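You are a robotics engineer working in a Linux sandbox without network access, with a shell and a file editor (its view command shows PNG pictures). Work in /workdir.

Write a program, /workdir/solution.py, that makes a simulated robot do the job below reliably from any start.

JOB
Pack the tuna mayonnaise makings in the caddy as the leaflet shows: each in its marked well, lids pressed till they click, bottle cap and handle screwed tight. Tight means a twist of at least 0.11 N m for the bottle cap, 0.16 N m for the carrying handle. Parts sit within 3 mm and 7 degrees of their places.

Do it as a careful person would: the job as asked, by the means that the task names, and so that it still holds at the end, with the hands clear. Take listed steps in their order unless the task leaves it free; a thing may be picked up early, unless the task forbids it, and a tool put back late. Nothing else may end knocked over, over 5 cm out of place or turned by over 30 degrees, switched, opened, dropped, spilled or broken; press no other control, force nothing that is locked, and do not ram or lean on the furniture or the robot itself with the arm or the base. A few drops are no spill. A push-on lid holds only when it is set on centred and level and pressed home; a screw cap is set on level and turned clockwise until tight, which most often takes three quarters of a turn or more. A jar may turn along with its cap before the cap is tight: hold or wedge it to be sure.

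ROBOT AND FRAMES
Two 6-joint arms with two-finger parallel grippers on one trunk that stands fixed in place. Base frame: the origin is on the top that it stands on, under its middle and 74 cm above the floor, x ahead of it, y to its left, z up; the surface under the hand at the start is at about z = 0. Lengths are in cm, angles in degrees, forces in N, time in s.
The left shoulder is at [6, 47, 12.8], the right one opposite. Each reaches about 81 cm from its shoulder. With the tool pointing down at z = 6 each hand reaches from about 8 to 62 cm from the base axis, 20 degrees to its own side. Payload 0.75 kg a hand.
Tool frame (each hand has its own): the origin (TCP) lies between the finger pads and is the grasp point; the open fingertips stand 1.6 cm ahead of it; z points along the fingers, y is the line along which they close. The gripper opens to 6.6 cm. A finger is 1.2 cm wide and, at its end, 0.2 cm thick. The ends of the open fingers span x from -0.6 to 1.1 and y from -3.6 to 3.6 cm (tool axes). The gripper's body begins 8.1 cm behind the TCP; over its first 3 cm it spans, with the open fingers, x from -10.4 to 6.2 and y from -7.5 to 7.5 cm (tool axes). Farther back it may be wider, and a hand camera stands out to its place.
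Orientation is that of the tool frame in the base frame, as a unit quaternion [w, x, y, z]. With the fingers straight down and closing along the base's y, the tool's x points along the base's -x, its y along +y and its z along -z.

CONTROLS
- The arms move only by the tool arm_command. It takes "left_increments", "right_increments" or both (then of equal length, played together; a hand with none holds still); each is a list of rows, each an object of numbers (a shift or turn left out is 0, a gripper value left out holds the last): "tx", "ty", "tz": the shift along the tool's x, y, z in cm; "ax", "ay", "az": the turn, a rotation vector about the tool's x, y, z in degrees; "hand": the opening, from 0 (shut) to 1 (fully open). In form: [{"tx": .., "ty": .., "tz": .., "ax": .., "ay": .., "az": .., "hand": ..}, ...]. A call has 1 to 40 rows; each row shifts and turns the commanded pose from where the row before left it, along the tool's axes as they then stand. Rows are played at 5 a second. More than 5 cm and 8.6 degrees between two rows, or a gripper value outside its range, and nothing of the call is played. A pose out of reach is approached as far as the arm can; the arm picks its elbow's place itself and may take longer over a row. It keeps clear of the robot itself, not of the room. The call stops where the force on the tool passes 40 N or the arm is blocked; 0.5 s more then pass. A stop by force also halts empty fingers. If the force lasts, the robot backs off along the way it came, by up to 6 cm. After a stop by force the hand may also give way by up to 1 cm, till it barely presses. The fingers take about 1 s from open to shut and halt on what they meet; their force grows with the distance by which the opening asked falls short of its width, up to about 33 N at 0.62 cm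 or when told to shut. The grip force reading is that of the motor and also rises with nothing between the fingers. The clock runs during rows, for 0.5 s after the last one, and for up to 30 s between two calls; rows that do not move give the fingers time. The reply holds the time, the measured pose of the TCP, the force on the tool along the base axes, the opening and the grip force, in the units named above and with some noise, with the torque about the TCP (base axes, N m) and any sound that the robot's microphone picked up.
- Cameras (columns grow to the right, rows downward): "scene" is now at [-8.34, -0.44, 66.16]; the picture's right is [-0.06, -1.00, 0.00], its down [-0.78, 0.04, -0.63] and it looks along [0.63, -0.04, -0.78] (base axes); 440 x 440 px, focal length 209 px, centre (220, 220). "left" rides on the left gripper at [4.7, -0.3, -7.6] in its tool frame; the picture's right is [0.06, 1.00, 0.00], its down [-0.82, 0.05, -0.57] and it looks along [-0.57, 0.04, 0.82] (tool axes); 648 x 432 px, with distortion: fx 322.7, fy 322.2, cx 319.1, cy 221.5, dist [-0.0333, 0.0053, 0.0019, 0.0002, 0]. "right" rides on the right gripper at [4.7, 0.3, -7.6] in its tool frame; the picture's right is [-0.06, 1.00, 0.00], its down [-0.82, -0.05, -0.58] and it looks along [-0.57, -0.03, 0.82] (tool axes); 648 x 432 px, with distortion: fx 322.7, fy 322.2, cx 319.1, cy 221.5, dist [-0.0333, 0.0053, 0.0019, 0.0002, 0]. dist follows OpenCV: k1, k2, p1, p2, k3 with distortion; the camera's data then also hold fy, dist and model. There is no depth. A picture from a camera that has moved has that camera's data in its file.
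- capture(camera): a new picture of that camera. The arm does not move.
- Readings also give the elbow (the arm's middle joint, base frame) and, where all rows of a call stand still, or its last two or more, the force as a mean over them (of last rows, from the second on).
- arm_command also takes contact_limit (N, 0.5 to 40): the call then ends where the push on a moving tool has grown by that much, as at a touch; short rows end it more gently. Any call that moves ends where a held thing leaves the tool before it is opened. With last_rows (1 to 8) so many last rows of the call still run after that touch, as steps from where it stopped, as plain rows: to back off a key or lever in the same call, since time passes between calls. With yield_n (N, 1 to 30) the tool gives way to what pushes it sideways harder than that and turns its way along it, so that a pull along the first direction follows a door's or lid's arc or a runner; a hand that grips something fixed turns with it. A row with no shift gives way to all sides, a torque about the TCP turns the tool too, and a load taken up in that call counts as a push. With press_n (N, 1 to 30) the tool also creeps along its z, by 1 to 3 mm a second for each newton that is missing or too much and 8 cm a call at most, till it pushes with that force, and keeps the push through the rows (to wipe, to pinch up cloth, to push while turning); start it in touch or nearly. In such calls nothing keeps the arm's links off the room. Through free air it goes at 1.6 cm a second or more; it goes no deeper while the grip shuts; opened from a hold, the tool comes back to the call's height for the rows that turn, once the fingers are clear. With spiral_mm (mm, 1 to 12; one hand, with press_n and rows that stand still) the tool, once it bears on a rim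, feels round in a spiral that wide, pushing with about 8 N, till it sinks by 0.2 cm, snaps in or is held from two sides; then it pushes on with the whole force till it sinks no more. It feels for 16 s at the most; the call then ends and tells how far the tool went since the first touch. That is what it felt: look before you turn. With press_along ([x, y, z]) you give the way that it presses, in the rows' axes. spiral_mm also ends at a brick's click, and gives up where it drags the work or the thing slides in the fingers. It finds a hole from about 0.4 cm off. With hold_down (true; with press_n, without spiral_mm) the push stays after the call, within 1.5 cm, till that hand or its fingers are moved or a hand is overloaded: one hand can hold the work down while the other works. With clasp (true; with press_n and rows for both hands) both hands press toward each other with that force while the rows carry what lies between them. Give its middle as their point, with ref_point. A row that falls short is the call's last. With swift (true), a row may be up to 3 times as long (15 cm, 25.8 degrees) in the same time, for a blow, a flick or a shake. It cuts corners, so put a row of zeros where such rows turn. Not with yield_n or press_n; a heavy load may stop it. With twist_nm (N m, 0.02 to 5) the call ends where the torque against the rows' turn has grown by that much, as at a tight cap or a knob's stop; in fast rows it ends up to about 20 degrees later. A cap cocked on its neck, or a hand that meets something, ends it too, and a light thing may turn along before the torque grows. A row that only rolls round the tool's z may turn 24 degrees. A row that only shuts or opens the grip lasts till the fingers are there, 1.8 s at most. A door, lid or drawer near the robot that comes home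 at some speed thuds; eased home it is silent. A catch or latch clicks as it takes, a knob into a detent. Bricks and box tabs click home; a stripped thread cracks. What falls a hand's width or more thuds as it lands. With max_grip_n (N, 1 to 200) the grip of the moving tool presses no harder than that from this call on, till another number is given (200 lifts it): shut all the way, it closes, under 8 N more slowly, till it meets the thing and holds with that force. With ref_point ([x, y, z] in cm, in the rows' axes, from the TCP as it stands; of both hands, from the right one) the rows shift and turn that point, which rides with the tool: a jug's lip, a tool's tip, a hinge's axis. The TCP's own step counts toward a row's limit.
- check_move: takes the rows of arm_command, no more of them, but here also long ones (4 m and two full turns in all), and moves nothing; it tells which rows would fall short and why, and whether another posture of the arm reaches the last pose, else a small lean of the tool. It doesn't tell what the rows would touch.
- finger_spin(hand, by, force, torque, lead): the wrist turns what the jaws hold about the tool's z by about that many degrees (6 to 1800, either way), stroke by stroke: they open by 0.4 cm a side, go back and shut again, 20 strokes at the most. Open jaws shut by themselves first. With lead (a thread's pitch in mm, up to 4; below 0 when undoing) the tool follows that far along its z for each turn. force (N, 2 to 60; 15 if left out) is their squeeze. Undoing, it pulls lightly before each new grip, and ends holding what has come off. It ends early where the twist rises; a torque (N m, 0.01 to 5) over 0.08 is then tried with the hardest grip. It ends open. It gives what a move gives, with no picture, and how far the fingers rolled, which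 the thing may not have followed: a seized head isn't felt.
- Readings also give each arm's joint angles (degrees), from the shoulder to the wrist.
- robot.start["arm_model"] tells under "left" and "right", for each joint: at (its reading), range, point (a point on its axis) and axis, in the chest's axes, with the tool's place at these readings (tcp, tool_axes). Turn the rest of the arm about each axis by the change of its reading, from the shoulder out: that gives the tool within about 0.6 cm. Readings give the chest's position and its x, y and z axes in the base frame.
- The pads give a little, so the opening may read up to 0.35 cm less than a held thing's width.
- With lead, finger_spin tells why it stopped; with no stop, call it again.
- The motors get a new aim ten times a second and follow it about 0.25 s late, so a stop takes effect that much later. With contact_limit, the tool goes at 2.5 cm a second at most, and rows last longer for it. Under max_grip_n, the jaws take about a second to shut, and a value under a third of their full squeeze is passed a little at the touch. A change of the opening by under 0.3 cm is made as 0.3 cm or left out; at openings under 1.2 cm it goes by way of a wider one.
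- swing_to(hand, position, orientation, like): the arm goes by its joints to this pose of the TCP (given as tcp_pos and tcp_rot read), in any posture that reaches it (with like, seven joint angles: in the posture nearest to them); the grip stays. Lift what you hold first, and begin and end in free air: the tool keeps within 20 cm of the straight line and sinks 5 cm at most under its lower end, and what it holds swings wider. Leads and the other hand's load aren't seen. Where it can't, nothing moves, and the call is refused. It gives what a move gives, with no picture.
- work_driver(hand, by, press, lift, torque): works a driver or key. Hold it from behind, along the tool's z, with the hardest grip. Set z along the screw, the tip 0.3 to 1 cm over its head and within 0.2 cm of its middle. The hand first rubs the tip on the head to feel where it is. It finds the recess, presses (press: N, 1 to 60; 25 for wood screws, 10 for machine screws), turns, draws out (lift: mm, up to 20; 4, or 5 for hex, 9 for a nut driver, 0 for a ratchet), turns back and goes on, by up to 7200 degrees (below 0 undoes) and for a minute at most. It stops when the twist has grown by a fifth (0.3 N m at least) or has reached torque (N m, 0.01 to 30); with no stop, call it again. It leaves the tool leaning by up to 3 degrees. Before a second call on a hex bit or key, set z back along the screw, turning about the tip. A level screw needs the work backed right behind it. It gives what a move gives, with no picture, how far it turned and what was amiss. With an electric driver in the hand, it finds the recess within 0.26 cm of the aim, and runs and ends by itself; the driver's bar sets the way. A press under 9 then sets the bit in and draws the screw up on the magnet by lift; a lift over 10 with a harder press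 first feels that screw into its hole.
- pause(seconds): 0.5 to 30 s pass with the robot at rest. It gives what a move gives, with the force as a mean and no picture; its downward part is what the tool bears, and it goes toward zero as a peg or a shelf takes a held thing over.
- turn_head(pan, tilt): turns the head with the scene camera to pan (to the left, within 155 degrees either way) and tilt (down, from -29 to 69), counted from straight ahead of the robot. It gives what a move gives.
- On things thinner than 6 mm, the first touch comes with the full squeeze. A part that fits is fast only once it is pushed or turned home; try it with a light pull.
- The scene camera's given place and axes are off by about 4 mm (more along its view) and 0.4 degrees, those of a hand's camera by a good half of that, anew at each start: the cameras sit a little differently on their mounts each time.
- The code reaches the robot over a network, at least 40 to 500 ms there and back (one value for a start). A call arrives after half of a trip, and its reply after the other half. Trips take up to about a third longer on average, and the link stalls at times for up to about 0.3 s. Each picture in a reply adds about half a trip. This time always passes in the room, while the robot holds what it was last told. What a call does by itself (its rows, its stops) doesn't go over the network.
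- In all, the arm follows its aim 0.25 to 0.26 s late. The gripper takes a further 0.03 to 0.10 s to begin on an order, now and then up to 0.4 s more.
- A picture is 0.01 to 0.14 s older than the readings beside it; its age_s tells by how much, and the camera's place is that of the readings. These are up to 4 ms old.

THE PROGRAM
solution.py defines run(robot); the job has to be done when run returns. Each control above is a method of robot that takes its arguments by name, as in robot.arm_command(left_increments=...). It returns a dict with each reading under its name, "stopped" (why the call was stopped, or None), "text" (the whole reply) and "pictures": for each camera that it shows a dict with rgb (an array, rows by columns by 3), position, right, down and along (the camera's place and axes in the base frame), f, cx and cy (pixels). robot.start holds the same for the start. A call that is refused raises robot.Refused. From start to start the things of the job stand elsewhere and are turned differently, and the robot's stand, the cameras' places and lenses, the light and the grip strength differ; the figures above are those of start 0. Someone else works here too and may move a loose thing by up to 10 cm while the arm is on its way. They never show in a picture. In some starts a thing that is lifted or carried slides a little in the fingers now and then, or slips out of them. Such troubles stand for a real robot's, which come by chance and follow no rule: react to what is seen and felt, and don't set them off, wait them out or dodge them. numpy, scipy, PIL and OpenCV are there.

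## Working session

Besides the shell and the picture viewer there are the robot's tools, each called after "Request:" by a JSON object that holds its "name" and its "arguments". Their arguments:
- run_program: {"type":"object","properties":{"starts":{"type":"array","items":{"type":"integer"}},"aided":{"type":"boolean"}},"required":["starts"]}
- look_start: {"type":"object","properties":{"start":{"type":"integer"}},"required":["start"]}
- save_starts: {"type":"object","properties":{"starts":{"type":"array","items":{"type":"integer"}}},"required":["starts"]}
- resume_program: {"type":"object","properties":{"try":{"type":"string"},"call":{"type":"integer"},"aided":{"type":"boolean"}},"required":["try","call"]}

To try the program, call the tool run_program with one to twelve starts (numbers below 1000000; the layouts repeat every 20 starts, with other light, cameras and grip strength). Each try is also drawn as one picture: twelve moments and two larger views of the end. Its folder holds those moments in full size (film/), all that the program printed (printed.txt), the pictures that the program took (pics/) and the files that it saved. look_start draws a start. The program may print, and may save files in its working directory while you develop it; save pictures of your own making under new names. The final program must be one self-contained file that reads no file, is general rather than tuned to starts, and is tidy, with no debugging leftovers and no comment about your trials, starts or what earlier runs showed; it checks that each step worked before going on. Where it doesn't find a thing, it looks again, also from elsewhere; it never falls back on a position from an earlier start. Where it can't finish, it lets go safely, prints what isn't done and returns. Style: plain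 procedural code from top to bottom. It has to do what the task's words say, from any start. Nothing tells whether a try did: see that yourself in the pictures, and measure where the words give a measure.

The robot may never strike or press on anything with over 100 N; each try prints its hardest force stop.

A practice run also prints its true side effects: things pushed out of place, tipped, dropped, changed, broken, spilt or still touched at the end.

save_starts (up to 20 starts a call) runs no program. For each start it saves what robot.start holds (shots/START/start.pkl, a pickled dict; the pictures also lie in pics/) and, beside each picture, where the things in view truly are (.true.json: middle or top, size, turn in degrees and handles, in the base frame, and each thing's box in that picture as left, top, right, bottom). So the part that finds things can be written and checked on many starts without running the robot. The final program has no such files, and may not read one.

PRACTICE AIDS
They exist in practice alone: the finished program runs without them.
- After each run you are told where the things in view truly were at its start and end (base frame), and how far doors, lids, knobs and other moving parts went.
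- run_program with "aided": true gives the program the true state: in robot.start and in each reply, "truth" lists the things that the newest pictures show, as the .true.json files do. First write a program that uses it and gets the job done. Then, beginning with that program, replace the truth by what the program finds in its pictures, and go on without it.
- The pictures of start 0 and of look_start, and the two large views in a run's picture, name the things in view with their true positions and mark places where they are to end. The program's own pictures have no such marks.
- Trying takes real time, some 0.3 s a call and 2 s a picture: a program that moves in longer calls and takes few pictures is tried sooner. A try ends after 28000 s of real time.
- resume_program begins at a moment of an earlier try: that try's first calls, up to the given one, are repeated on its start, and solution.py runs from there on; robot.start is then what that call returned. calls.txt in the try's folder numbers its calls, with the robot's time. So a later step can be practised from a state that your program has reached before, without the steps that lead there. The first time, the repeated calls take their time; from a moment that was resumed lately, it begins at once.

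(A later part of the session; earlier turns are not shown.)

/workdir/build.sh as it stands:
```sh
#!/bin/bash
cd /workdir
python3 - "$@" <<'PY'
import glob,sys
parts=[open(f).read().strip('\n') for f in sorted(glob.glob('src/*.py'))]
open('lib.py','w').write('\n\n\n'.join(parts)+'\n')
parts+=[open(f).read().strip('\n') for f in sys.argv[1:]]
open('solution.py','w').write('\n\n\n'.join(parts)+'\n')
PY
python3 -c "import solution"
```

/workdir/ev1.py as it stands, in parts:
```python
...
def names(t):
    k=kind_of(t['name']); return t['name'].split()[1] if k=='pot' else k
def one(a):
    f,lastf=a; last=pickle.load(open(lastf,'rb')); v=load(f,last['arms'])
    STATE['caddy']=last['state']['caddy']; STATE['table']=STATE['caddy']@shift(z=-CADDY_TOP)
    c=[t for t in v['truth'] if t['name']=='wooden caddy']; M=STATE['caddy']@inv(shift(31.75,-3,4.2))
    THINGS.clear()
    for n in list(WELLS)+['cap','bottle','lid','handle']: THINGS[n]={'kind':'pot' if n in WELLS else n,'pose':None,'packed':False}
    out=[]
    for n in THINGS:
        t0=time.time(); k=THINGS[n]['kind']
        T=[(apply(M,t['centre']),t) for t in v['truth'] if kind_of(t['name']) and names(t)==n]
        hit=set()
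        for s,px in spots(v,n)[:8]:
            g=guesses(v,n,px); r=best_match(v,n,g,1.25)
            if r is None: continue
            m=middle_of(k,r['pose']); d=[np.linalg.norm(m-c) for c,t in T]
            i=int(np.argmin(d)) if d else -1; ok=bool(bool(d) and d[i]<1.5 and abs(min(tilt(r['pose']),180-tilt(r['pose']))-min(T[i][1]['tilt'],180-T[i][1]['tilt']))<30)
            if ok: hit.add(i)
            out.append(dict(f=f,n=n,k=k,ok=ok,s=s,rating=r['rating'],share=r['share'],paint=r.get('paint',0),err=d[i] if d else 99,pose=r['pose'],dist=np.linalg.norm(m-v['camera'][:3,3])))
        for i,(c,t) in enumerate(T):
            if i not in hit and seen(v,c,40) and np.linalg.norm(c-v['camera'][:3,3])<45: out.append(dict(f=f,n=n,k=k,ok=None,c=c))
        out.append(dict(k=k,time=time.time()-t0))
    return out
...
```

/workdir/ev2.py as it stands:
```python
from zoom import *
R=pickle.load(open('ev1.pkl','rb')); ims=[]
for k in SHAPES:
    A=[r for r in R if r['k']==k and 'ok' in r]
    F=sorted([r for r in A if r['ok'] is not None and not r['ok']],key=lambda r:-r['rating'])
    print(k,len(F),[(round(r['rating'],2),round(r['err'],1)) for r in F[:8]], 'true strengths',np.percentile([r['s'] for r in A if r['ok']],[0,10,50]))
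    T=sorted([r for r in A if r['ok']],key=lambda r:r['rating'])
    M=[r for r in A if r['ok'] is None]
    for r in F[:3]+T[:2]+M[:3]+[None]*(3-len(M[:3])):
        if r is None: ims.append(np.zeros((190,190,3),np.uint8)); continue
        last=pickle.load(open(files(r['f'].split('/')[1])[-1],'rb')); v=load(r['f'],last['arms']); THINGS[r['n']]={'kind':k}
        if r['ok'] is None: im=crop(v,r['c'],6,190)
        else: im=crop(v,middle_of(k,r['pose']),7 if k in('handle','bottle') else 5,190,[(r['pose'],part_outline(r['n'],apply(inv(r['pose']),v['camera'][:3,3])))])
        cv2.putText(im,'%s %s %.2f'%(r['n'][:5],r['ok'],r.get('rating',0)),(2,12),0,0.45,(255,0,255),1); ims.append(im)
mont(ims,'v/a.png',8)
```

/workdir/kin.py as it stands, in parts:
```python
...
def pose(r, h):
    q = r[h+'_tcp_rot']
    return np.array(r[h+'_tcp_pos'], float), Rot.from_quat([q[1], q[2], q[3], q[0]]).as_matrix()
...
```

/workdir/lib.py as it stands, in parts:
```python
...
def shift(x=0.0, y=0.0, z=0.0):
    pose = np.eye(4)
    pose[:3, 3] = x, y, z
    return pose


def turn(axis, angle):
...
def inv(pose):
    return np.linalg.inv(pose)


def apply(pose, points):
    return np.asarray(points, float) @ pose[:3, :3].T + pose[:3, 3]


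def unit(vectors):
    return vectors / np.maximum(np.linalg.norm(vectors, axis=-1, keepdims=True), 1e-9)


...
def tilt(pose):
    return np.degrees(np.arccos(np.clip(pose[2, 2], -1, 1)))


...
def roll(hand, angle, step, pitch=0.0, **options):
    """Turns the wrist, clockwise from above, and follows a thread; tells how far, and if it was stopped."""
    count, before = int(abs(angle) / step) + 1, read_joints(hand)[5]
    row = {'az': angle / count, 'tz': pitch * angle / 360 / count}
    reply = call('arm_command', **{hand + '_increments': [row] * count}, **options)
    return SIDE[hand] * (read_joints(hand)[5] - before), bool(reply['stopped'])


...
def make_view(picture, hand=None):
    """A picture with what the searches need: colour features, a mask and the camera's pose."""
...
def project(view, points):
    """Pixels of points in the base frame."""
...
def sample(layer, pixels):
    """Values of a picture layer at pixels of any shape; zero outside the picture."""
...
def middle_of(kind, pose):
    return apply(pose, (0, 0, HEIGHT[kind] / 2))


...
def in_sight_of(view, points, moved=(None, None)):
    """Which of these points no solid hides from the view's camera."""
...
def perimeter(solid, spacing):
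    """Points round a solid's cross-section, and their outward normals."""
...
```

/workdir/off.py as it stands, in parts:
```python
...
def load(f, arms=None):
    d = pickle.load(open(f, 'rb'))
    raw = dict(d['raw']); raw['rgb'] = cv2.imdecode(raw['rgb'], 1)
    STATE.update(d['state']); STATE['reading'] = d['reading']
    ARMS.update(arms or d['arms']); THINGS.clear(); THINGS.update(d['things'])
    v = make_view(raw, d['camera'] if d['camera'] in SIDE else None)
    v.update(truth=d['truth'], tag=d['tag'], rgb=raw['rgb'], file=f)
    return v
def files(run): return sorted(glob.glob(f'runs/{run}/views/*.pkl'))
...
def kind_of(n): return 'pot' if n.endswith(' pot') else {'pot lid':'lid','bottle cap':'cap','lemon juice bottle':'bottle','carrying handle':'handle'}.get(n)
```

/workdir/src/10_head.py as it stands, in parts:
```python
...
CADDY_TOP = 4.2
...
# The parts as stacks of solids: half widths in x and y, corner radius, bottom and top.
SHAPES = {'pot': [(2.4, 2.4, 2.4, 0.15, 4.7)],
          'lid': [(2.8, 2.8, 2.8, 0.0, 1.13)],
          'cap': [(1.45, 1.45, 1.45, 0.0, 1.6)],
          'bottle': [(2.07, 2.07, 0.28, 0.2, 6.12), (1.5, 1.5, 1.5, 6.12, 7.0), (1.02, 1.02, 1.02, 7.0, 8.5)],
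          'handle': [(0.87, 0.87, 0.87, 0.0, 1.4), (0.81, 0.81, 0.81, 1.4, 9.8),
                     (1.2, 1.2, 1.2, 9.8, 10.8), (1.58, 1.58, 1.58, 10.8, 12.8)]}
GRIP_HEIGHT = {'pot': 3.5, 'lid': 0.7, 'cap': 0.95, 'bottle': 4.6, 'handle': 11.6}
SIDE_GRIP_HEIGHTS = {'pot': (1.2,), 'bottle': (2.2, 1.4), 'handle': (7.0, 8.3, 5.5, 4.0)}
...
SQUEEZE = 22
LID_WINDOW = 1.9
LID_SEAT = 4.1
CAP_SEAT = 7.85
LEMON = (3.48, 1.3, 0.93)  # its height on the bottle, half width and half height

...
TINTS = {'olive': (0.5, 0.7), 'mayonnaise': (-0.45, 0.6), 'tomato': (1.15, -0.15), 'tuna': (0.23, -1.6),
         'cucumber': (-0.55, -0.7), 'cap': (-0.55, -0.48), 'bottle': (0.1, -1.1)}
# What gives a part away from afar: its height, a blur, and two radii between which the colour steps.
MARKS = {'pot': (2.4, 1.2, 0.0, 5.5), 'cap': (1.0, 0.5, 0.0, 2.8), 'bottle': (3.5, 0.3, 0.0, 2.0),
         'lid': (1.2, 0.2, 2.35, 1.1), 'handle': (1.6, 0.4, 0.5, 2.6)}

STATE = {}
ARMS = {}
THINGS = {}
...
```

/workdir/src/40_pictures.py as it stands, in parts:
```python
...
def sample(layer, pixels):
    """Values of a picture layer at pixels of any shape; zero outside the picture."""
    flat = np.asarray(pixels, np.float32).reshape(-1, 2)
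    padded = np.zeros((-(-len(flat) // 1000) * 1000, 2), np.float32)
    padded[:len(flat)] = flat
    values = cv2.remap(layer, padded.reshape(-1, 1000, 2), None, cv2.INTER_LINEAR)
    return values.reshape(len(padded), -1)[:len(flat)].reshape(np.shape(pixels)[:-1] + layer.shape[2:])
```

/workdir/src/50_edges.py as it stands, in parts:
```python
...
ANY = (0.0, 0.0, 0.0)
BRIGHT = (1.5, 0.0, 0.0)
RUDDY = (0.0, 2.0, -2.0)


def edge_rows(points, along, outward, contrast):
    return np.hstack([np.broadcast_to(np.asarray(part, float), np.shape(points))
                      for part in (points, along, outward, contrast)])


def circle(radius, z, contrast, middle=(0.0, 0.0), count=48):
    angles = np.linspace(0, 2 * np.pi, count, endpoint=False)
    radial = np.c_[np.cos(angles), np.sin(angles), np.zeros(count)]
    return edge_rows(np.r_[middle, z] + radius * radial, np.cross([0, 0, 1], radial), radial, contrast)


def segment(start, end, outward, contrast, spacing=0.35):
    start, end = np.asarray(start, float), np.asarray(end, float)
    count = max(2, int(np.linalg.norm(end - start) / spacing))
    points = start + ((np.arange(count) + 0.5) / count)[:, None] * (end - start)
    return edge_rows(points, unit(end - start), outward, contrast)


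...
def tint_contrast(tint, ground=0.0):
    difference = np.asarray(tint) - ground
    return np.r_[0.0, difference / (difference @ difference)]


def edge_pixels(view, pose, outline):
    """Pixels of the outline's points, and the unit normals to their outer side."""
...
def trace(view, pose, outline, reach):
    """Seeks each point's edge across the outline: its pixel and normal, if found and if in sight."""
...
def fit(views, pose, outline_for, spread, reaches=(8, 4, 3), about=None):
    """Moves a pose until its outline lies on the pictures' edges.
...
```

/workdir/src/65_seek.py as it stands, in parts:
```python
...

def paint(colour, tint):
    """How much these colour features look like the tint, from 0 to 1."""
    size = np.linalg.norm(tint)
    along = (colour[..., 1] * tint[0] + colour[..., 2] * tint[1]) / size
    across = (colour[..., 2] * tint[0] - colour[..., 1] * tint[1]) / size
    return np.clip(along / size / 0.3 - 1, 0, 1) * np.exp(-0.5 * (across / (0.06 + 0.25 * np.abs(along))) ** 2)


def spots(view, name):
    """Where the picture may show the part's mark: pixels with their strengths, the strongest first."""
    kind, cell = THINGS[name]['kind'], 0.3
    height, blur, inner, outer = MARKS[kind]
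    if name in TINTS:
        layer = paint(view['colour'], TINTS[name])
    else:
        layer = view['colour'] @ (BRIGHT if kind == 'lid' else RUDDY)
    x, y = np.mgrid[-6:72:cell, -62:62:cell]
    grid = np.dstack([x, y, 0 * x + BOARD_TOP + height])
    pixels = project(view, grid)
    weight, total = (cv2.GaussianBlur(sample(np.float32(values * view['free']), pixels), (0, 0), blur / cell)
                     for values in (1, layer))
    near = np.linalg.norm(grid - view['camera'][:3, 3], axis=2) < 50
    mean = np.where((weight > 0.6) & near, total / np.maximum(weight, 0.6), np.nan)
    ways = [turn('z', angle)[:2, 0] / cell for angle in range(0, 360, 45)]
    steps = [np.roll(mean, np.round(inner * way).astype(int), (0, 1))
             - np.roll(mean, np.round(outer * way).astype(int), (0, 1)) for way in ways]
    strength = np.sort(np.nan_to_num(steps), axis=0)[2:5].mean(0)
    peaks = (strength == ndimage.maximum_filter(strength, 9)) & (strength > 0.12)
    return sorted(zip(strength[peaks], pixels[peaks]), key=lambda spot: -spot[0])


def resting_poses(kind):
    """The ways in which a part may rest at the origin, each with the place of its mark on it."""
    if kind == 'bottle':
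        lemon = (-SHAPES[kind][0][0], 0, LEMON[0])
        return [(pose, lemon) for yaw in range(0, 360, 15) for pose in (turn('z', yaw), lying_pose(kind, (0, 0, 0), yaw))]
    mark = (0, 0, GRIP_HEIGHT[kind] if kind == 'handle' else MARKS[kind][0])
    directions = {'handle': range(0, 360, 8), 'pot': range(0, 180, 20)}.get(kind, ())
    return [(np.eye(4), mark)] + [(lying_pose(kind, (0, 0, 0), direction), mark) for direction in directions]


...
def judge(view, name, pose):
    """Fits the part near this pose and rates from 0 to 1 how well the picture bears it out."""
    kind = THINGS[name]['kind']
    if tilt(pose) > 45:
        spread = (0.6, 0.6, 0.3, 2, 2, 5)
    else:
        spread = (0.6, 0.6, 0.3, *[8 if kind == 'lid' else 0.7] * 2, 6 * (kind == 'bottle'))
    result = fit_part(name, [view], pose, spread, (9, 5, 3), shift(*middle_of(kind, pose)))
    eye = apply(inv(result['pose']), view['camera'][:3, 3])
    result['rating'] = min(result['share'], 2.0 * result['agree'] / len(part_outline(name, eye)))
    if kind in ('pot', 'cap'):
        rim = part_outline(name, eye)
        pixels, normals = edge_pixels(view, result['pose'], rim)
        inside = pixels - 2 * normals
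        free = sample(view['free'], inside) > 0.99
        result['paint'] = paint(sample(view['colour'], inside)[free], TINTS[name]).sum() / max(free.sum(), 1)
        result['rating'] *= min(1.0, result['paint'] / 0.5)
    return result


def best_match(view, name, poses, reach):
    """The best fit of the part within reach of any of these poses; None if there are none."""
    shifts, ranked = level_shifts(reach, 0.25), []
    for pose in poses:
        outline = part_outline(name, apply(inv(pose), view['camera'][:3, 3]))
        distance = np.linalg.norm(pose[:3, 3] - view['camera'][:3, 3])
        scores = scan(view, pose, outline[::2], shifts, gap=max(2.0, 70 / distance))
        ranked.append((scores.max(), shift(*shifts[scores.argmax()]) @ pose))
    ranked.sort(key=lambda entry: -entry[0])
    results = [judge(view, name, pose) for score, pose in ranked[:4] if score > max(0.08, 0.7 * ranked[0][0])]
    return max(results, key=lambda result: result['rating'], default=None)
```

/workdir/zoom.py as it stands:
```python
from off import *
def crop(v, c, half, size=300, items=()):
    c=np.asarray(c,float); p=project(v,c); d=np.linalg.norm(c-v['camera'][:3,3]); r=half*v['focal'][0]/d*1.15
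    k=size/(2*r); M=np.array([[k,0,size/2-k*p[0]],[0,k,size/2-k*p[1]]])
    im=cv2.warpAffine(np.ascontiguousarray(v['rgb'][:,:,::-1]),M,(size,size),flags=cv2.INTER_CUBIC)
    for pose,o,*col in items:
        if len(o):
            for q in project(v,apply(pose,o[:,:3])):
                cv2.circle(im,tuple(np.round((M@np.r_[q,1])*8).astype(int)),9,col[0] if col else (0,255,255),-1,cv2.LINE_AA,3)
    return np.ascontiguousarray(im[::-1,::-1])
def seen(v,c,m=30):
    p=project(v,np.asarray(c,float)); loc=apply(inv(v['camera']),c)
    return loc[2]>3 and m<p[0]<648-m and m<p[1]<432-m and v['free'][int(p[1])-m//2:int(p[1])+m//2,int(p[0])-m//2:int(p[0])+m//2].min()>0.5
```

View /workdir/v/a.png

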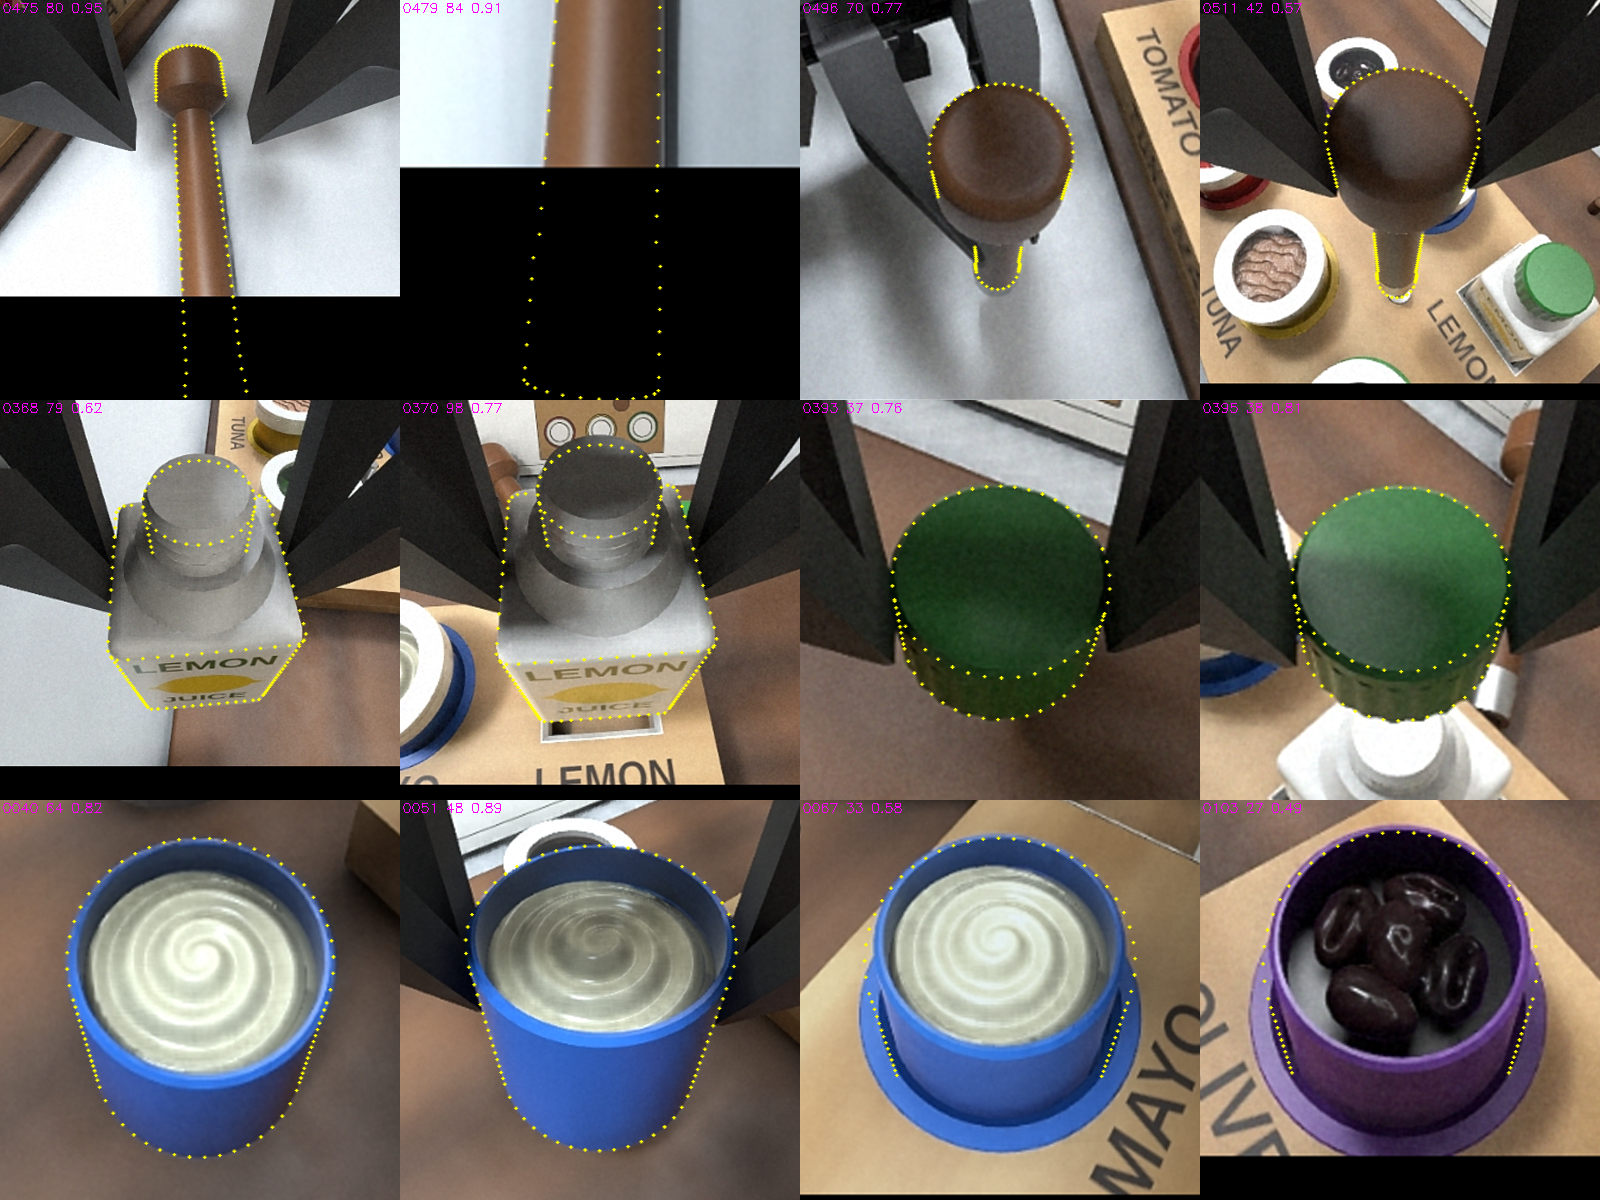

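```bash
cd /workdir && cat > src/52_parts.py <<'EOF'
# ---------------------------------------------------------------- the parts' outlines

def solid_outline(solid, eye, rim, crease=None, ends=(True, True), spacing=0.3):
    """The silhouette of a solid seen from the eye, and the crease round the end that faces it."""
    low, high = solid[3:]
    points, normals = perimeter(solid, spacing)
    facing = ((eye - points) * normals).sum(1) > 0
    up = np.array([0.0, 0.0, 1.0])
    rows = []
    for z, outward, seen, wanted in ((low, -up, eye[2] < low, ends[0]), (high, up, eye[2] > high, ends[1])):
        along = np.cross(up, normals)
        if wanted:
            rows.append(edge_rows(points + z * up, along, normals + outward, rim)[facing != seen])
        if wanted and seen and crease is not None:
            rows.append(edge_rows(points + z * up, along, normals - outward, crease)[facing])
    points, normals = perimeter(solid, 0.05)
    facing = ((eye - points) * normals).sum(1) > 0
    for k in np.flatnonzero(facing != np.roll(facing, 1)):
        rows.append(segment(points[k] + low * up, points[k] + high * up, normals[k], rim, spacing))
    return np.vstack([np.zeros((0, 12))] + rows)


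def lemon_outline(eye):
    """The lemons on the faces of the bottle that are turned to the eye."""
    angles = np.linspace(0, 2 * np.pi, 28, endpoint=False)
    angles = angles[np.abs(np.sin(angles)) > 0.3]
    cos, sin, zero = np.cos(angles), np.sin(angles), 0 * angles
    middle = np.array([SHAPES['bottle'][0][0], 0.0, LEMON[0]])
    face = edge_rows(middle + np.c_[zero, LEMON[1] * cos, LEMON[2] * sin], np.c_[zero, -LEMON[1] * sin, LEMON[2] * cos],
                     np.c_[zero, cos, sin], tint_contrast(TINTS['bottle']))
    rows = [np.zeros((0, 12))]
    for quarter in (turn('z', angle)[:3, :3] for angle in range(0, 360, 90)):
        if unit(eye - quarter @ middle) @ quarter[:, 0] > 0.2:
            rows.append(np.hstack([face[:, k:k + 3] @ quarter.T for k in (0, 3, 6)] + [face[:, 9:]]))
    return np.vstack(rows)


def part_outline(name, eye):
    """The edges that a part shows to an eye at this place in the part's frame."""
    kind = THINGS[name]['kind']
    shape = SHAPES[kind]
    coloured = tint_contrast(TINTS[name]) if name in TINTS else ANY
    if kind == 'pot':
        mouth = circle(POT_MOUTH, shape[0][4], ANY, count=44)
        mouth = mouth[(mouth[:, 6:9] @ unit(eye[:3] * (1, 1, 0)) > -0.3) & (eye[2] > shape[0][4])]
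        return np.vstack([solid_outline(shape[0], eye, ANY if THINGS[name]['packed'] else coloured), mouth])
    if kind == 'lid':
        window = circle(LID_WINDOW, shape[0][4] * (eye[2] > 0), np.negative(BRIGHT), count=36)
        return np.vstack([solid_outline(shape[0], eye, ANY, BRIGHT), window])
    if kind == 'cap':
        return solid_outline(shape[0], eye, coloured, spacing=0.2)
    if kind == 'bottle':
        return np.vstack([solid_outline(shape[0], eye, ANY), lemon_outline(eye),
                          solid_outline(shape[2], eye, ANY, ANY, ends=(False, True), spacing=0.2)])
    points, normals = perimeter(shape[0], 0.15)
    collar = edge_rows(points + (0, 0, shape[0][4]), np.cross((0, 0, 1), normals), (0, 0, -1), coloured)
    return np.vstack([solid_outline(shape[0], eye, ANY, ends=(True, False), spacing=0.2),
                      collar[(unit(eye - collar[:, :3]) * normals).sum(1) > 0.3],
                      solid_outline(shape[1], eye, coloured, ends=(False, False)),
                      solid_outline(shape[3], eye, coloured, ends=(False, True), spacing=0.2)])


def visible_outline(view, name, pose):
    outline = part_outline(name, apply(inv(pose), view['camera'][:3, 3]))
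    return outline[in_sight_of(view, apply(pose, outline[:, :3]), (name, pose))]


def fit_part(name, views, pose, spread, reaches=(8, 4, 3), about=None):
    """Fits a part's outline to the pictures, leaving out the edges that something hides."""
    return fit(views, pose, lambda view, trial: visible_outline(view, name, trial), spread, reaches, about)
EOF
python3 - <<'EOF'
s=open('src/10_head.py').read()
s=s.replace("'bottle': (0.1, -1.1)}","'bottle': (0.1, -1.1), 'handle': (0.33, -0.27)}").replace("LID_WINDOW = 1.9\n","POT_MOUTH = 2.2\nLID_WINDOW = 1.9\n")
open('src/10_head.py','w').write(s)
s=open('src/50_edges.py').read()
s=s.replace("RUDDY = (0.0, 2.0, -2.0)\n","")
open('src/50_edges.py','w').write(s)
s=open('src/65_seek.py').read()
s=s.replace("""    if name in TINTS:
        layer = paint(view['colour'], TINTS[name])
    else:
        layer = view['colour'] @ (BRIGHT if kind == 'lid' else RUDDY)
""","""    if kind in ('lid', 'handle'):
        layer = view['colour'] @ (BRIGHT if kind == 'lid' else tint_contrast(TINTS[name]))
    else:
        layer = paint(view['colour'], TINTS[name])
""")
open('src/65_seek.py','w').write(s)
s=open('off.py').read()
s=s.replace("    v = make_view(raw","    STATE.setdefault('sounds', [])\n    if 'table' not in d['state'] and 'caddy' in STATE: STATE['table'] = STATE['caddy'] @ shift(z=-CADDY_TOP)\n    for t in THINGS.values(): t.setdefault('packed', False)\n    v = make_view(raw")
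open('off.py','w').write(s)
EOF
./build.sh
cat > shapefit.py <<'EOF'
from zoom import *
from off import kind_of
import sys, lib
def dataset(kind, runs, maxd=24, n=24):
    D=[]
    for run in runs:
        F=files(run); last=pickle.load(open(F[-1],'rb'))
        for f in F:
            d0=pickle.load(open(f,'rb'))
            if d0['camera']=='scene' or d0['tag']=='cal' or (d0['tag']=='survey' and kind!='handle'): continue
            v=load(f,last['arms'])
            C=last['state'].get('table',last['state']['caddy']@shift(z=-4.2))@shift(z=4.2); M=C@inv(last['state'].get('true_caddy',shift(31.75,-3,4.2)))
            for t in v['truth']:
                if kind_of(t['name'])!=kind or (t['tilt']>1 and kind not in('handle','bottle')) or 1<t['tilt']<80: continue
                c=apply(M,t['centre']); d=np.linalg.norm(v['camera'][:3,3]-c)
                if d>maxd or not seen(v,c,16): continue
                if kind=='pot' and abs(t['centre'][2]-4.8)<.05: continue
                D.append((d,f,t,c,C,last['arms']))
    D.sort(key=lambda x:x[0]); D=D[:n//2]+D[n//2:][::max(1,(len(D)-n//2)//(n//2))]
    out=[]
    for d,f,t,c,C,arms in D:
        v=load(f,arms); name=t['name'].split()[1] if kind=='pot' else kind
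        use(name,kind,C); h=t['size'][2]; best=None; lying=t['tilt']>45
        for az in ([t['yaw']+90,t['yaw']-90,t['yaw'],t['yaw']+180] if lying else [0]):
            P=shift(*c)@(turn('z',az)@turn('y',t['tilt']) if lying else turn('z',t['yaw']))@shift(z=-h/2)
            r=fit_part(name,[v],P,(.3,.3,.02,.3,.3,2),(12,6,3),shift(*c))
            if best is None or r['agree']>best['agree']: best=r
        if best['share']>.35: out.append((v,best['pose'],C,name,d))
    return out
def use(name,kind,C):
    STATE['caddy']=C; STATE['table']=C@shift(z=-4.2); THINGS.clear(); THINGS[name]={'kind':kind,'pose':None,'packed':False}
    for a in ARMS.values(): a['held']=None
def score(kind,D,verbose=False):
    tot=0; S=[]
    for v,P,C,name,d in D:
        use(name,kind,C); A=shift(*middle_of(kind,P))
        r=fit_part(name,[v],P,(.3,.3,.06,.3,.3,1),(6,3),A)
        o=visible_outline(v,name,r['pose'])
        px,nm,found,sight=trace(v,r['pose'],o,3); m=((project(v,apply(r['pose'],o[:,:3]))-px)*nm).sum(1)
        tot+=(np.exp(-m**2/2/0.7**2)*found)[sight].mean()-0.3*abs(r['pose'][2,3]-P[2,3])
        if verbose:
            q=fit_part(name,[v],r['pose'],(.5,.5,.5,4,4,2),(6,3,3),A); T=v['tool']
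            dz=(middle_of(kind,q['pose'])-middle_of(kind,P))[2]; ax=T[:3,:3].T@(q['pose'][:3,2]-P[:3,2])*57.3; S.append((d,r['share'],dz,ax[0],ax[1]))
    if verbose:
        S=np.array(S)
        for sel in (S[:,0]<14,S[:,0]>=14):
            if sel.any(): print('  n',sel.sum(),'d,share,dz,tiltx,tilty mean',S[sel].mean(0),'sd',S[sel].std(0))
    return -tot/len(D)
def rod(r,a,b): return (r,r,r,a,b)
def setp(kind,p):
    if kind=='pot': SHAPES['pot'][0]=rod(*p[:3]); lib.POT_MOUTH=p[3]
    if kind=='cap': SHAPES['cap'][0]=rod(*p)
    if kind=='bottle': SHAPES['bottle'][:]=[(p[0],p[0],p[1],p[2],p[3]),rod(1.5,p[3],7),rod(p[4],7,p[5])]; lib.LEMON=tuple(p[6:9])
    if kind=='handle': SHAPES['handle'][:]=[rod(p[0],p[1],p[6]),rod(p[2],p[6],9.8),rod(1.2,9.8,p[4]),rod(p[3],p[4],p[5])]
P0={'pot':[2.4,.1,4.75,2.2],'cap':[1.47,0,1.65],'bottle':[2.07,.3,.15,6.1,1.02,8.5,3.48,1.3,.93],'handle':[.85,0,.81,1.58,10.8,12.8,1.8]}
if __name__=='__main__':
    kind=sys.argv[1]; p=np.array(P0[kind],float); setp(kind,p)
    D=dataset(kind,sys.argv[2:],32 if kind=='handle' else 24); print(kind,len(D)); best=score(kind,D,True)
    for step in (.1,.04,.02):
        for rep in range(1+(step==.04)):
            for i in range(len(p)):
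                for sg in (1,-1):
                    while True:
                        q=p.copy(); q[i]+=sg*step; setp(kind,q); s=score(kind,D)
                        if s<best-1e-3: best,p=s,q
                        else: break
    print(kind,p,best); setp(kind,p); score(kind,D,True)
EOF
export OMP_NUM_THREADS=1; R="008_start0 008_start3 008_start4 008_start12 008_start15"
(python3 shapefit.py pot $R 009_start0; python3 shapefit.py handle $R 019_start0 020_start0) > f1.txt 2>&1 &
(python3 shapefit.py cap $R 015_start0 017_start0; python3 shapefit.py bottle $R 015_start0 017_start0) > f2.txt 2>&1; wait; cat f1.txt f2.txt
```

```text
pot 24
  n 7 d,share,dz,tiltx,tilty mean [10.47  0.62 -0.16 -0.43  0.1 ] sd [0.19 0.15 0.15 0.41 0.49]
  n 17 d,share,dz,tiltx,tilty mean [19.55  0.72 -0.24  0.02  0.09] sd [2.49 0.09 0.24 0.71 0.18]
pot [2.4  0.16 4.73 2.2 ] -0.6376285069556654
  n 7 d,share,dz,tiltx,tilty mean [10.47  0.64 -0.13 -0.54  0.04] sd [0.19 0.17 0.14 0.32 0.38]
  n 17 d,share,dz,tiltx,tilty mean [19.55  0.71 -0.22 -0.12  0.07] sd [2.49 0.1  0.24 0.69 0.2 ]
handle 24
  n 3 d,share,dz,tiltx,tilty mean [10.38  0.77  0.08 -0.02 -0.01] sd [2.16 0.16 0.09 0.04 0.23]
  n 21 d,share,dz,tiltx,tilty mean [22.9   0.72  0.05 -0.05  0.03] sd [5.84 0.16 0.12 0.43 0.23]
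handle [ 0.85  0.14  0.83  1.56 10.7  12.86  1.7 ] -0.6417890868613507
  n 3 d,share,dz,tiltx,tilty mean [10.38  0.77 -0.09  0.01  0.08] sd [2.16 0.13 0.1  0.03 0.13]
  n 21 d,share,dz,tiltx,tilty mean [22.9   0.74 -0.   -0.05  0.12] sd [5.84 0.17 0.14 0.32 0.23]
cap 22
  n 14 d,share,dz,tiltx,tilty mean [10.08  0.63 -0.19  0.23  0.43] sd [1.09 0.1  0.06 0.47 0.51]
  n 8 d,share,dz,tiltx,tilty mean [19.92  0.69 -0.21  0.58  0.4 ] sd [3.07 0.15 0.08 0.65 0.56]
cap [1.47 0.22 1.61] -0.6846418988390585
  n 14 d,share,dz,tiltx,tilty mean [10.08  0.88 -0.03  0.22 -0.18] sd [1.09 0.1  0.05 0.49 0.62]
  n 8 d,share,dz,tiltx,tilty mean [19.92  0.71 -0.02 -0.19  0.35] sd [3.07 0.11 0.1  0.54 0.49]
bottle 21
  n 8 d,share,dz,tiltx,tilty mean [12.33  0.45 -0.01  0.2   0.13] sd [1.36 0.07 0.1  0.25 0.22]
  n 13 d,share,dz,tiltx,tilty mean [17.82  0.59 -0.2   0.17 -0.26] sd [2.44 0.12 0.13 0.38 0.39]
bottle [2.07 0.44 0.35 6.06 0.98 8.54 3.48 1.24 0.93] -0.5082645318377258
  n 8 d,share,dz,tiltx,tilty mean [12.33  0.5  -0.08  0.37  0.21] sd [1.36 0.14 0.12 0.52 0.51]
  n 13 d,share,dz,tiltx,tilty mean [17.82  0.65 -0.07 -0.06 -0.14] sd [2.44 0.12 0.14 0.6  0.42]
```

```bash
cd /workdir && python3 - <<'EOF'
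s=open('src/10_head.py').read()
a=s.index("SHAPES = {"); b=s.index("GRIP_HEIGHT = {")
s=s[:a]+'''SHAPES = {'pot': [(2.37, 2.37, 2.37, 0.16, 4.73)],
          'lid': [(2.8, 2.8, 2.8, 0.0, 1.13)],
          'cap': [(1.47, 1.47, 1.47, 0.22, 1.61)],
          'bottle': [(2.07, 2.07, 0.44, 0.35, 6.06), (1.5, 1.5, 1.5, 6.06, 7.0), (0.98, 0.98, 0.98, 7.0, 8.54)],
          'handle': [(0.85, 0.85, 0.85, 0.14, 1.7), (0.83, 0.83, 0.83, 1.7, 9.8),
                     (1.2, 1.2, 1.2, 9.8, 10.7), (1.56, 1.56, 1.56, 10.7, 12.86)]}
'''+s[b:]
s=s.replace("POT_MOUTH = 2.2","POT_MOUTH = 2.18").replace("LEMON = (3.48, 1.3, 0.93)","LEMON = (3.48, 1.24, 0.93)")
s=s.replace("""# What gives a part away from afar: its height, a blur, and two radii between which the colour steps.
MARKS = {'pot': (2.4, 1.2, 0.0, 5.5), 'cap': (1.0, 0.5, 0.0, 2.8), 'bottle': (3.5, 0.3, 0.0, 2.0),
         'lid': (1.2, 0.2, 2.35, 1.1), 'handle': (1.6, 0.4, 0.5, 2.6)}""","""# What gives a part away from afar: the mark's height, a blur, two radii between which the colour
# steps, and the least size of that step.
MARKS = {'pot': (2.4, 1.6, 0.0, 5.5, 0.08), 'cap': (1.0, 0.5, 0.0, 2.8, 0.2), 'bottle': (3.5, 0.3, 0.0, 2.0, 0.15),
         'lid': (1.2, 0.2, 2.35, 1.1, 0.15), 'handle': (1.6, 0.4, 0.5, 2.6, 0.2)}""")
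open('src/10_head.py','w').write(s)
s=open('src/65_seek.py').read()
s=s.replace("height, blur, inner, outer = MARKS[kind]","height, blur, inner, outer, least = MARKS[kind]").replace("(strength > 0.12)","(strength > least)")
a=s.index("def paint("); b=s.index("def spots(")
s=s[:a]+'''def paint(colour, tint):
    """How much these colour features look like the tint, from 0 to 1."""
    size = np.linalg.norm(tint, axis=-1)
    red, blue = np.transpose(unit(np.asarray(tint)))
    along, across = colour[..., 1] * red + colour[..., 2] * blue, colour[..., 2] * red - colour[..., 1] * blue
    return np.clip(along / size / 0.25 - 1, 0, 1) * np.exp(-0.5 * (across / (0.07 + 0.25 * np.abs(along))) ** 2)


def colour_match(view, name, pose):
    """How well the colours just inside the part's edges are those that it should have there."""
    outline = visible_outline(view, name, pose)
    pixels, normals = edge_pixels(view, pose, outline)
    distance = np.linalg.norm(pose[:3, 3] - view['camera'][:3, 3])
    inside = pixels - max(1.5, 35 / distance) * normals
    free = sample(view['free'], inside) > 0.99
    colour, contrast = sample(view['colour'], inside)[free], outline[free, 9:]
    tinted, plain = np.abs(contrast[:, 1:]).sum(1) > 0, np.abs(contrast).sum(1) == 0
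    tints = contrast[tinted, 1:] / (contrast[tinted, 1:] ** 2).sum(1)[:, None]
    matches = [paint(colour[tinted], tints)]
    if THINGS[name]['kind'] != 'pot':
        matches.append(np.exp(-0.5 * (np.linalg.norm(colour[plain, 1:], axis=1) / 0.2) ** 2))
    return min([match.mean() for match in matches if len(match) > 4], default=1.0)


'''+s[b:]
a=s.index("    eye = apply(inv(result['pose'])"); b=s.index("def best_match(")
s=s[:a]+'''    whole = len(part_outline(name, apply(inv(result['pose']), view['camera'][:3, 3])))
    result['paint'] = colour_match(view, name, result['pose'])
    result['rating'] = min(result['share'], 2.0 * result['agree'] / whole) * min(1.0, result['paint'] / 0.55)
    return result


'''+s[b:]
s=s.replace("'pot': range(0, 180, 20)}","'pot': range(0, 360, 20)}")
open('src/65_seek.py','w').write(s)
s=open('ev1.py').read()
s=s.replace("r=best_match(v,n,g,1.25)","r=best_match(v,n,g,2.0 if k=='pot' else 1.0)").replace("spots(v,n)[:8]","spots(v,n)[:{'lid':10,'handle':4}.get(k,4)]")
s=s.replace("""    for n in THINGS:
        t0=time.time(); k=THINGS[n]['kind']
""","""    for n in THINGS:
        t0=time.time(); k=THINGS[n]['kind']
        if n=='cap':
            for t in v['truth']:
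                if kind_of(t['name'])=='pot': THINGS[names(t)]['pose']=shift(*apply(M,t['centre']))@shift(z=-2.4)
""")
open('ev1.py','w').write(s)
EOF
./build.sh
export OMP_NUM_THREADS=1; time python3 ev1.py; sed -i "s/\[(round(r\['rating'\],2),round(r\['err'\],1)) for r in F\[:8\]\]/' '.join('%.2f\/%.0f\/p%.1f'%(r['rating'],r['err'],r['paint']) for r in F[:8])/; s/'true strengths'/'true paint',np.percentile([r['paint'] for r in A if r['ok']],[0,10,50]),'true strengths'/; s/THINGS\[r\['n'\]\]={'kind':k}/THINGS[r['n']]={'kind':k,'packed':False}/" ev2.py; python3 ev2.py
```

```text
pot 188 0.96/0/p0.9 0.74/0/p1.0 0.62/46/p0.9 0.62/30/p0.8 0.62/40/p0.6 0.62/33/p0.7 0.60/30/p0.7 0.59/48/p0.6 true paint [0.38 0.59 0.84] true strengths [0.15 0.26 0.66]
lid 352 0.71/7/p0.0 0.63/18/p0.0 0.62/19/p0.0 0.62/12/p0.0 0.61/20/p0.0 0.60/13/p0.0 0.60/19/p0.0 0.60/19/p0.0 true paint [0. 0. 0.] true strengths [0.34 0.7  1.4 ]
cap 86 0.58/51/p1.0 0.51/55/p0.9 0.50/53/p0.8 0.46/15/p1.0 0.43/32/p0.9 0.42/69/p0.7 0.42/53/p0.8 0.41/19/p1.0 true paint [0.55 0.79 0.88] true strengths [0.33 0.53 0.96]
bottle 120 0.73/2/p0.0 0.48/57/p0.0 0.46/55/p0.0 0.45/76/p0.0 0.44/32/p0.0 0.43/32/p0.0 0.43/52/p0.0 0.43/76/p0.0 true paint [0. 0. 0.] true strengths [0.16 0.41 0.76]
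handle 534 0.58/2/p0.0 0.54/22/p0.0 0.54/36/p0.0 0.53/40/p0.0 0.51/8/p0.0 0.50/43/p0.0 0.50/27/p0.0 0.49/25/p0.0 true paint [0. 0. 0.] true strengths [0.6  0.62 0.73]multiprocessing.pool.RemoteTraceback: 
"""
Traceback (most recent call last):
  File "/workdir/ev1.py", line 22, in one
    g=guesses(v,n,px); r=best_match(v,n,g,2.0 if k=='pot' else 1.0)
                         ~~~~~~~~~~^^^^^^^^^^^^^^^^^^^^^^^^^^^^^^^^
  File "/workdir/lib.py", line 950, in best_match
    results = [judge(view, name, pose) for score, pose in ranked[:4] if score > max(0.08, 0.7 * ranked[0][0])]
               ~~~~~^^^^^^^^^^^^^^^^^^
  File "/workdir/lib.py", line 936, in judge
    result['paint'] = colour_match(view, name, result['pose'])
                      ~~~~~~~~~~~~^^^^^^^^^^^^^^^^^^^^^^^^^^^^
  File "/workdir/lib.py", line 859, in colour_match
    free = sample(view['free'], inside) > 0.99
           ~~~~~~^^^^^^^^^^^^^^^^^^^^^^
  File "/workdir/lib.py", line 369, in sample
    values = cv2.remap(layer, padded.reshape(-1, 1000, 2), None, cv2.INTER_LINEAR)
cv2.error: OpenCV(4.12.0) /io/opencv/modules/imgproc/src/imgwarp.cpp:1703: error: (-215:Assertion failed) !_map1.empty() in function 'remap'

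"""

The above exception was the direct cause of the following exception:

Traceback (most recent call last):
  File "/workdir/ev1.py", line 37, in <module>
    R=sum(Pool(2).map(one,jobs),[]); pickle.dump(R,open('ev1.pkl','wb'))
          ~~~~~~~~~~~^^^^^^^^^^
cv2.error: OpenCV(4.12.0) /io/opencv/modules/imgproc/src/imgwarp.cpp:1703: error: (-215:Assertion failed) !_map1.empty() in function 'remap'


real	0m37.193s
user	1m4.381s
sys	0m1.335s
```

View /workdir/v/a.png

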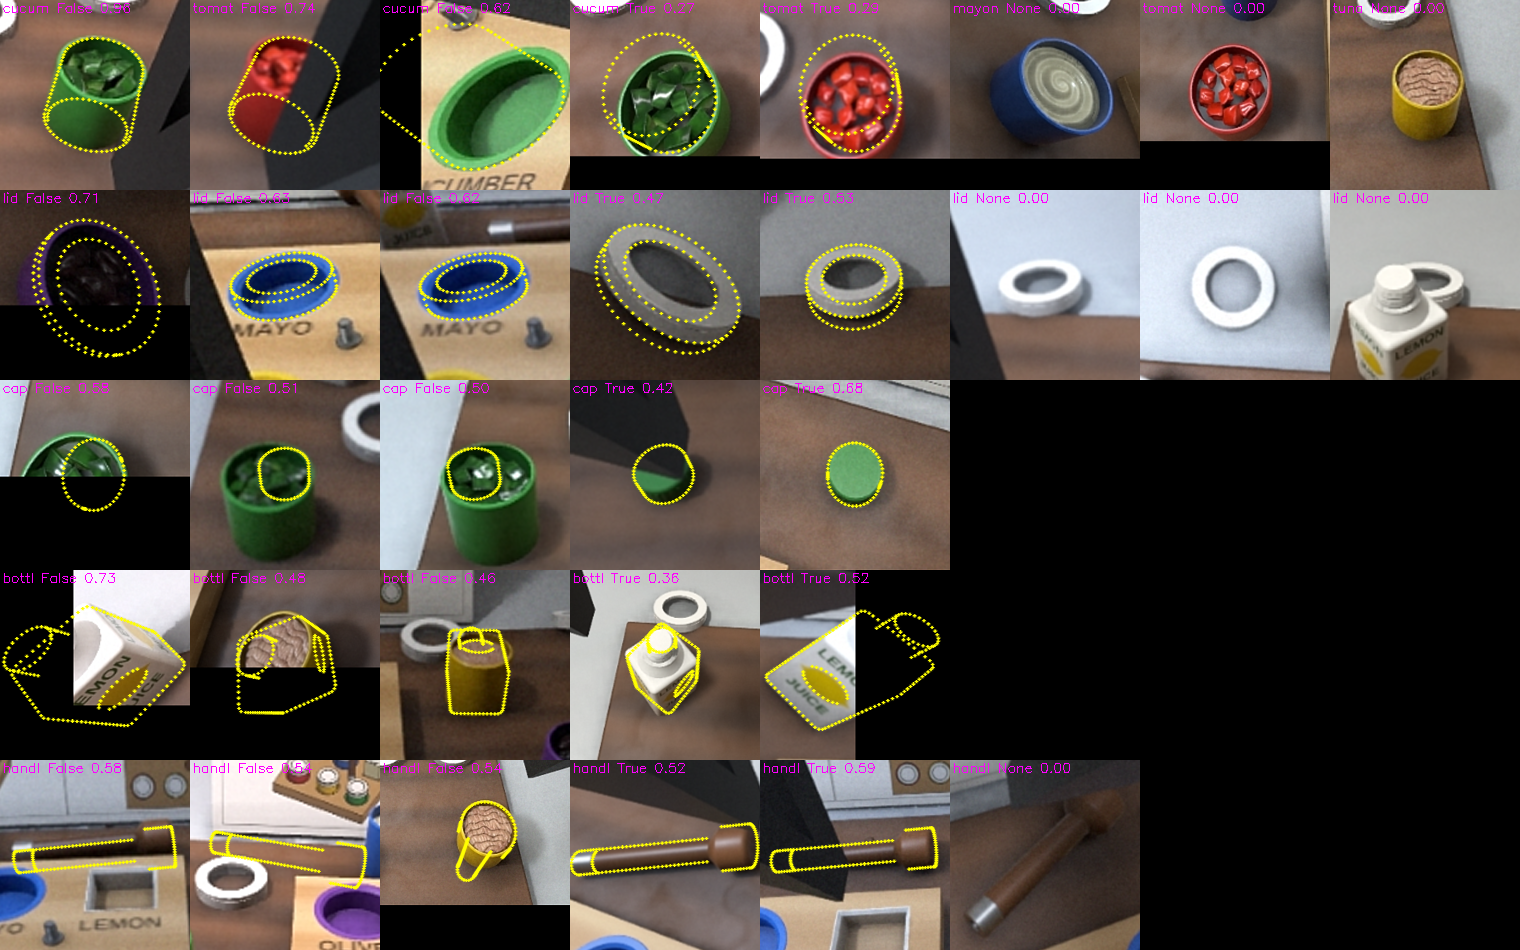

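```bash
cd /workdir && python3 - <<'EOF'
s=open('src/40_pictures.py').read()
s=s.replace("(-(-len(flat) // 1000) * 1000, 2)","((len(flat) // 1000 + 1) * 1000, 2)")
open('src/40_pictures.py','w').write(s)
s=open('src/65_seek.py').read()
s=s.replace("""min(1.0, result['paint'] / 0.55)
""","""min(1.0, result['paint'] / 0.55)
    result['rating'] *= 0.8 if kind == 'pot' and tilt(pose) > 45 else 1.0
""")
s=s.replace("""        ranked.append((scores.max(), shift""","""        ranked.append((scores.max() * (0.8 if THINGS[name]['kind'] == 'pot' and tilt(pose) > 45 else 1.0), shift""")
open('src/65_seek.py','w').write(s)
EOF
./build.sh; export OMP_NUM_THREADS=1; time python3 ev1.py && python3 ev2.py
```

```text
pot time/view 0.50 true 108 [0.2  0.62 0.7  0.76 0.87] err [0.24 0.41] false 168 [0.51 0.51 0.49 0.49 0.49 0.49 0.48 0.47] missed 0
lid time/view 0.17 true 101 [0.2  0.72 0.82 0.86 0.93] err [0.2  0.48] false 352 [0.42 0.39 0.38 0.38 0.38 0.37 0.37 0.36] missed 1
cap time/view 0.04 true 20 [0.5  0.67 0.76 0.86 0.93] err [0.26 0.53] false 56 [0.54 0.5  0.5  0.48 0.48 0.46 0.46 0.45] missed 0
bottle time/view 0.45 true 31 [0.54 0.61 0.69 0.76 0.84] err [0.28 0.43] false 127 [0.36 0.32 0.32 0.3  0.29 0.29 0.29 0.28] missed 0
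handle time/view 0.59 true 5 [0.56 0.59 0.63 0.66 0.82] err [0.37 0.47] false 267 [0.42 0.41 0.41 0.4  0.39 0.39 0.39 0.39] missed 1
pot 167 0.51/33/p0.8 0.51/33/p0.8 0.49/30/p0.9 0.49/40/p0.7 0.49/40/p0.7 0.49/28/p1.0 0.48/46/p0.9 0.47/48/p0.7 true paint [0.43 0.6  0.84] true strengths [0.08 0.17 0.45]
lid 351 0.42/13/p0.8 0.39/5/p0.7 0.38/5/p0.7 0.38/8/p0.6 0.38/12/p0.5 0.37/11/p0.9 0.37/14/p0.6 0.36/16/p0.6 true paint [0.76 0.88 0.95] true strengths [0.3  0.55 1.33]
cap 55 0.54/15/p1.0 0.50/51/p1.0 0.50/32/p0.8 0.48/22/p0.9 0.48/21/p0.9 0.46/19/p0.9 0.46/79/p0.9 0.45/35/p1.0 true paint [0.48 0.67 0.8 ] true strengths [0.42 0.62 0.96]
bottle 126 0.36/33/p0.6 0.32/31/p0.5 0.32/57/p0.4 0.30/32/p0.4 0.29/34/p0.6 0.29/69/p0.4 0.29/31/p0.5 0.28/56/p0.4 true paint [0.63 0.76 0.88] true strengths [0.24 0.44 0.81]
handle 266 0.42/2/p0.8 0.41/40/p0.8 0.41/28/p0.7 0.40/31/p1.0 0.39/17/p0.9 0.39/15/p0.8 0.39/7/p0.8 0.39/9/p0.6 true paint [0.63 0.64 0.78] true strengths [0.53 0.53 0.65]
real	1m3.694s
user	1m59.441s
sys	0m2.058s
```

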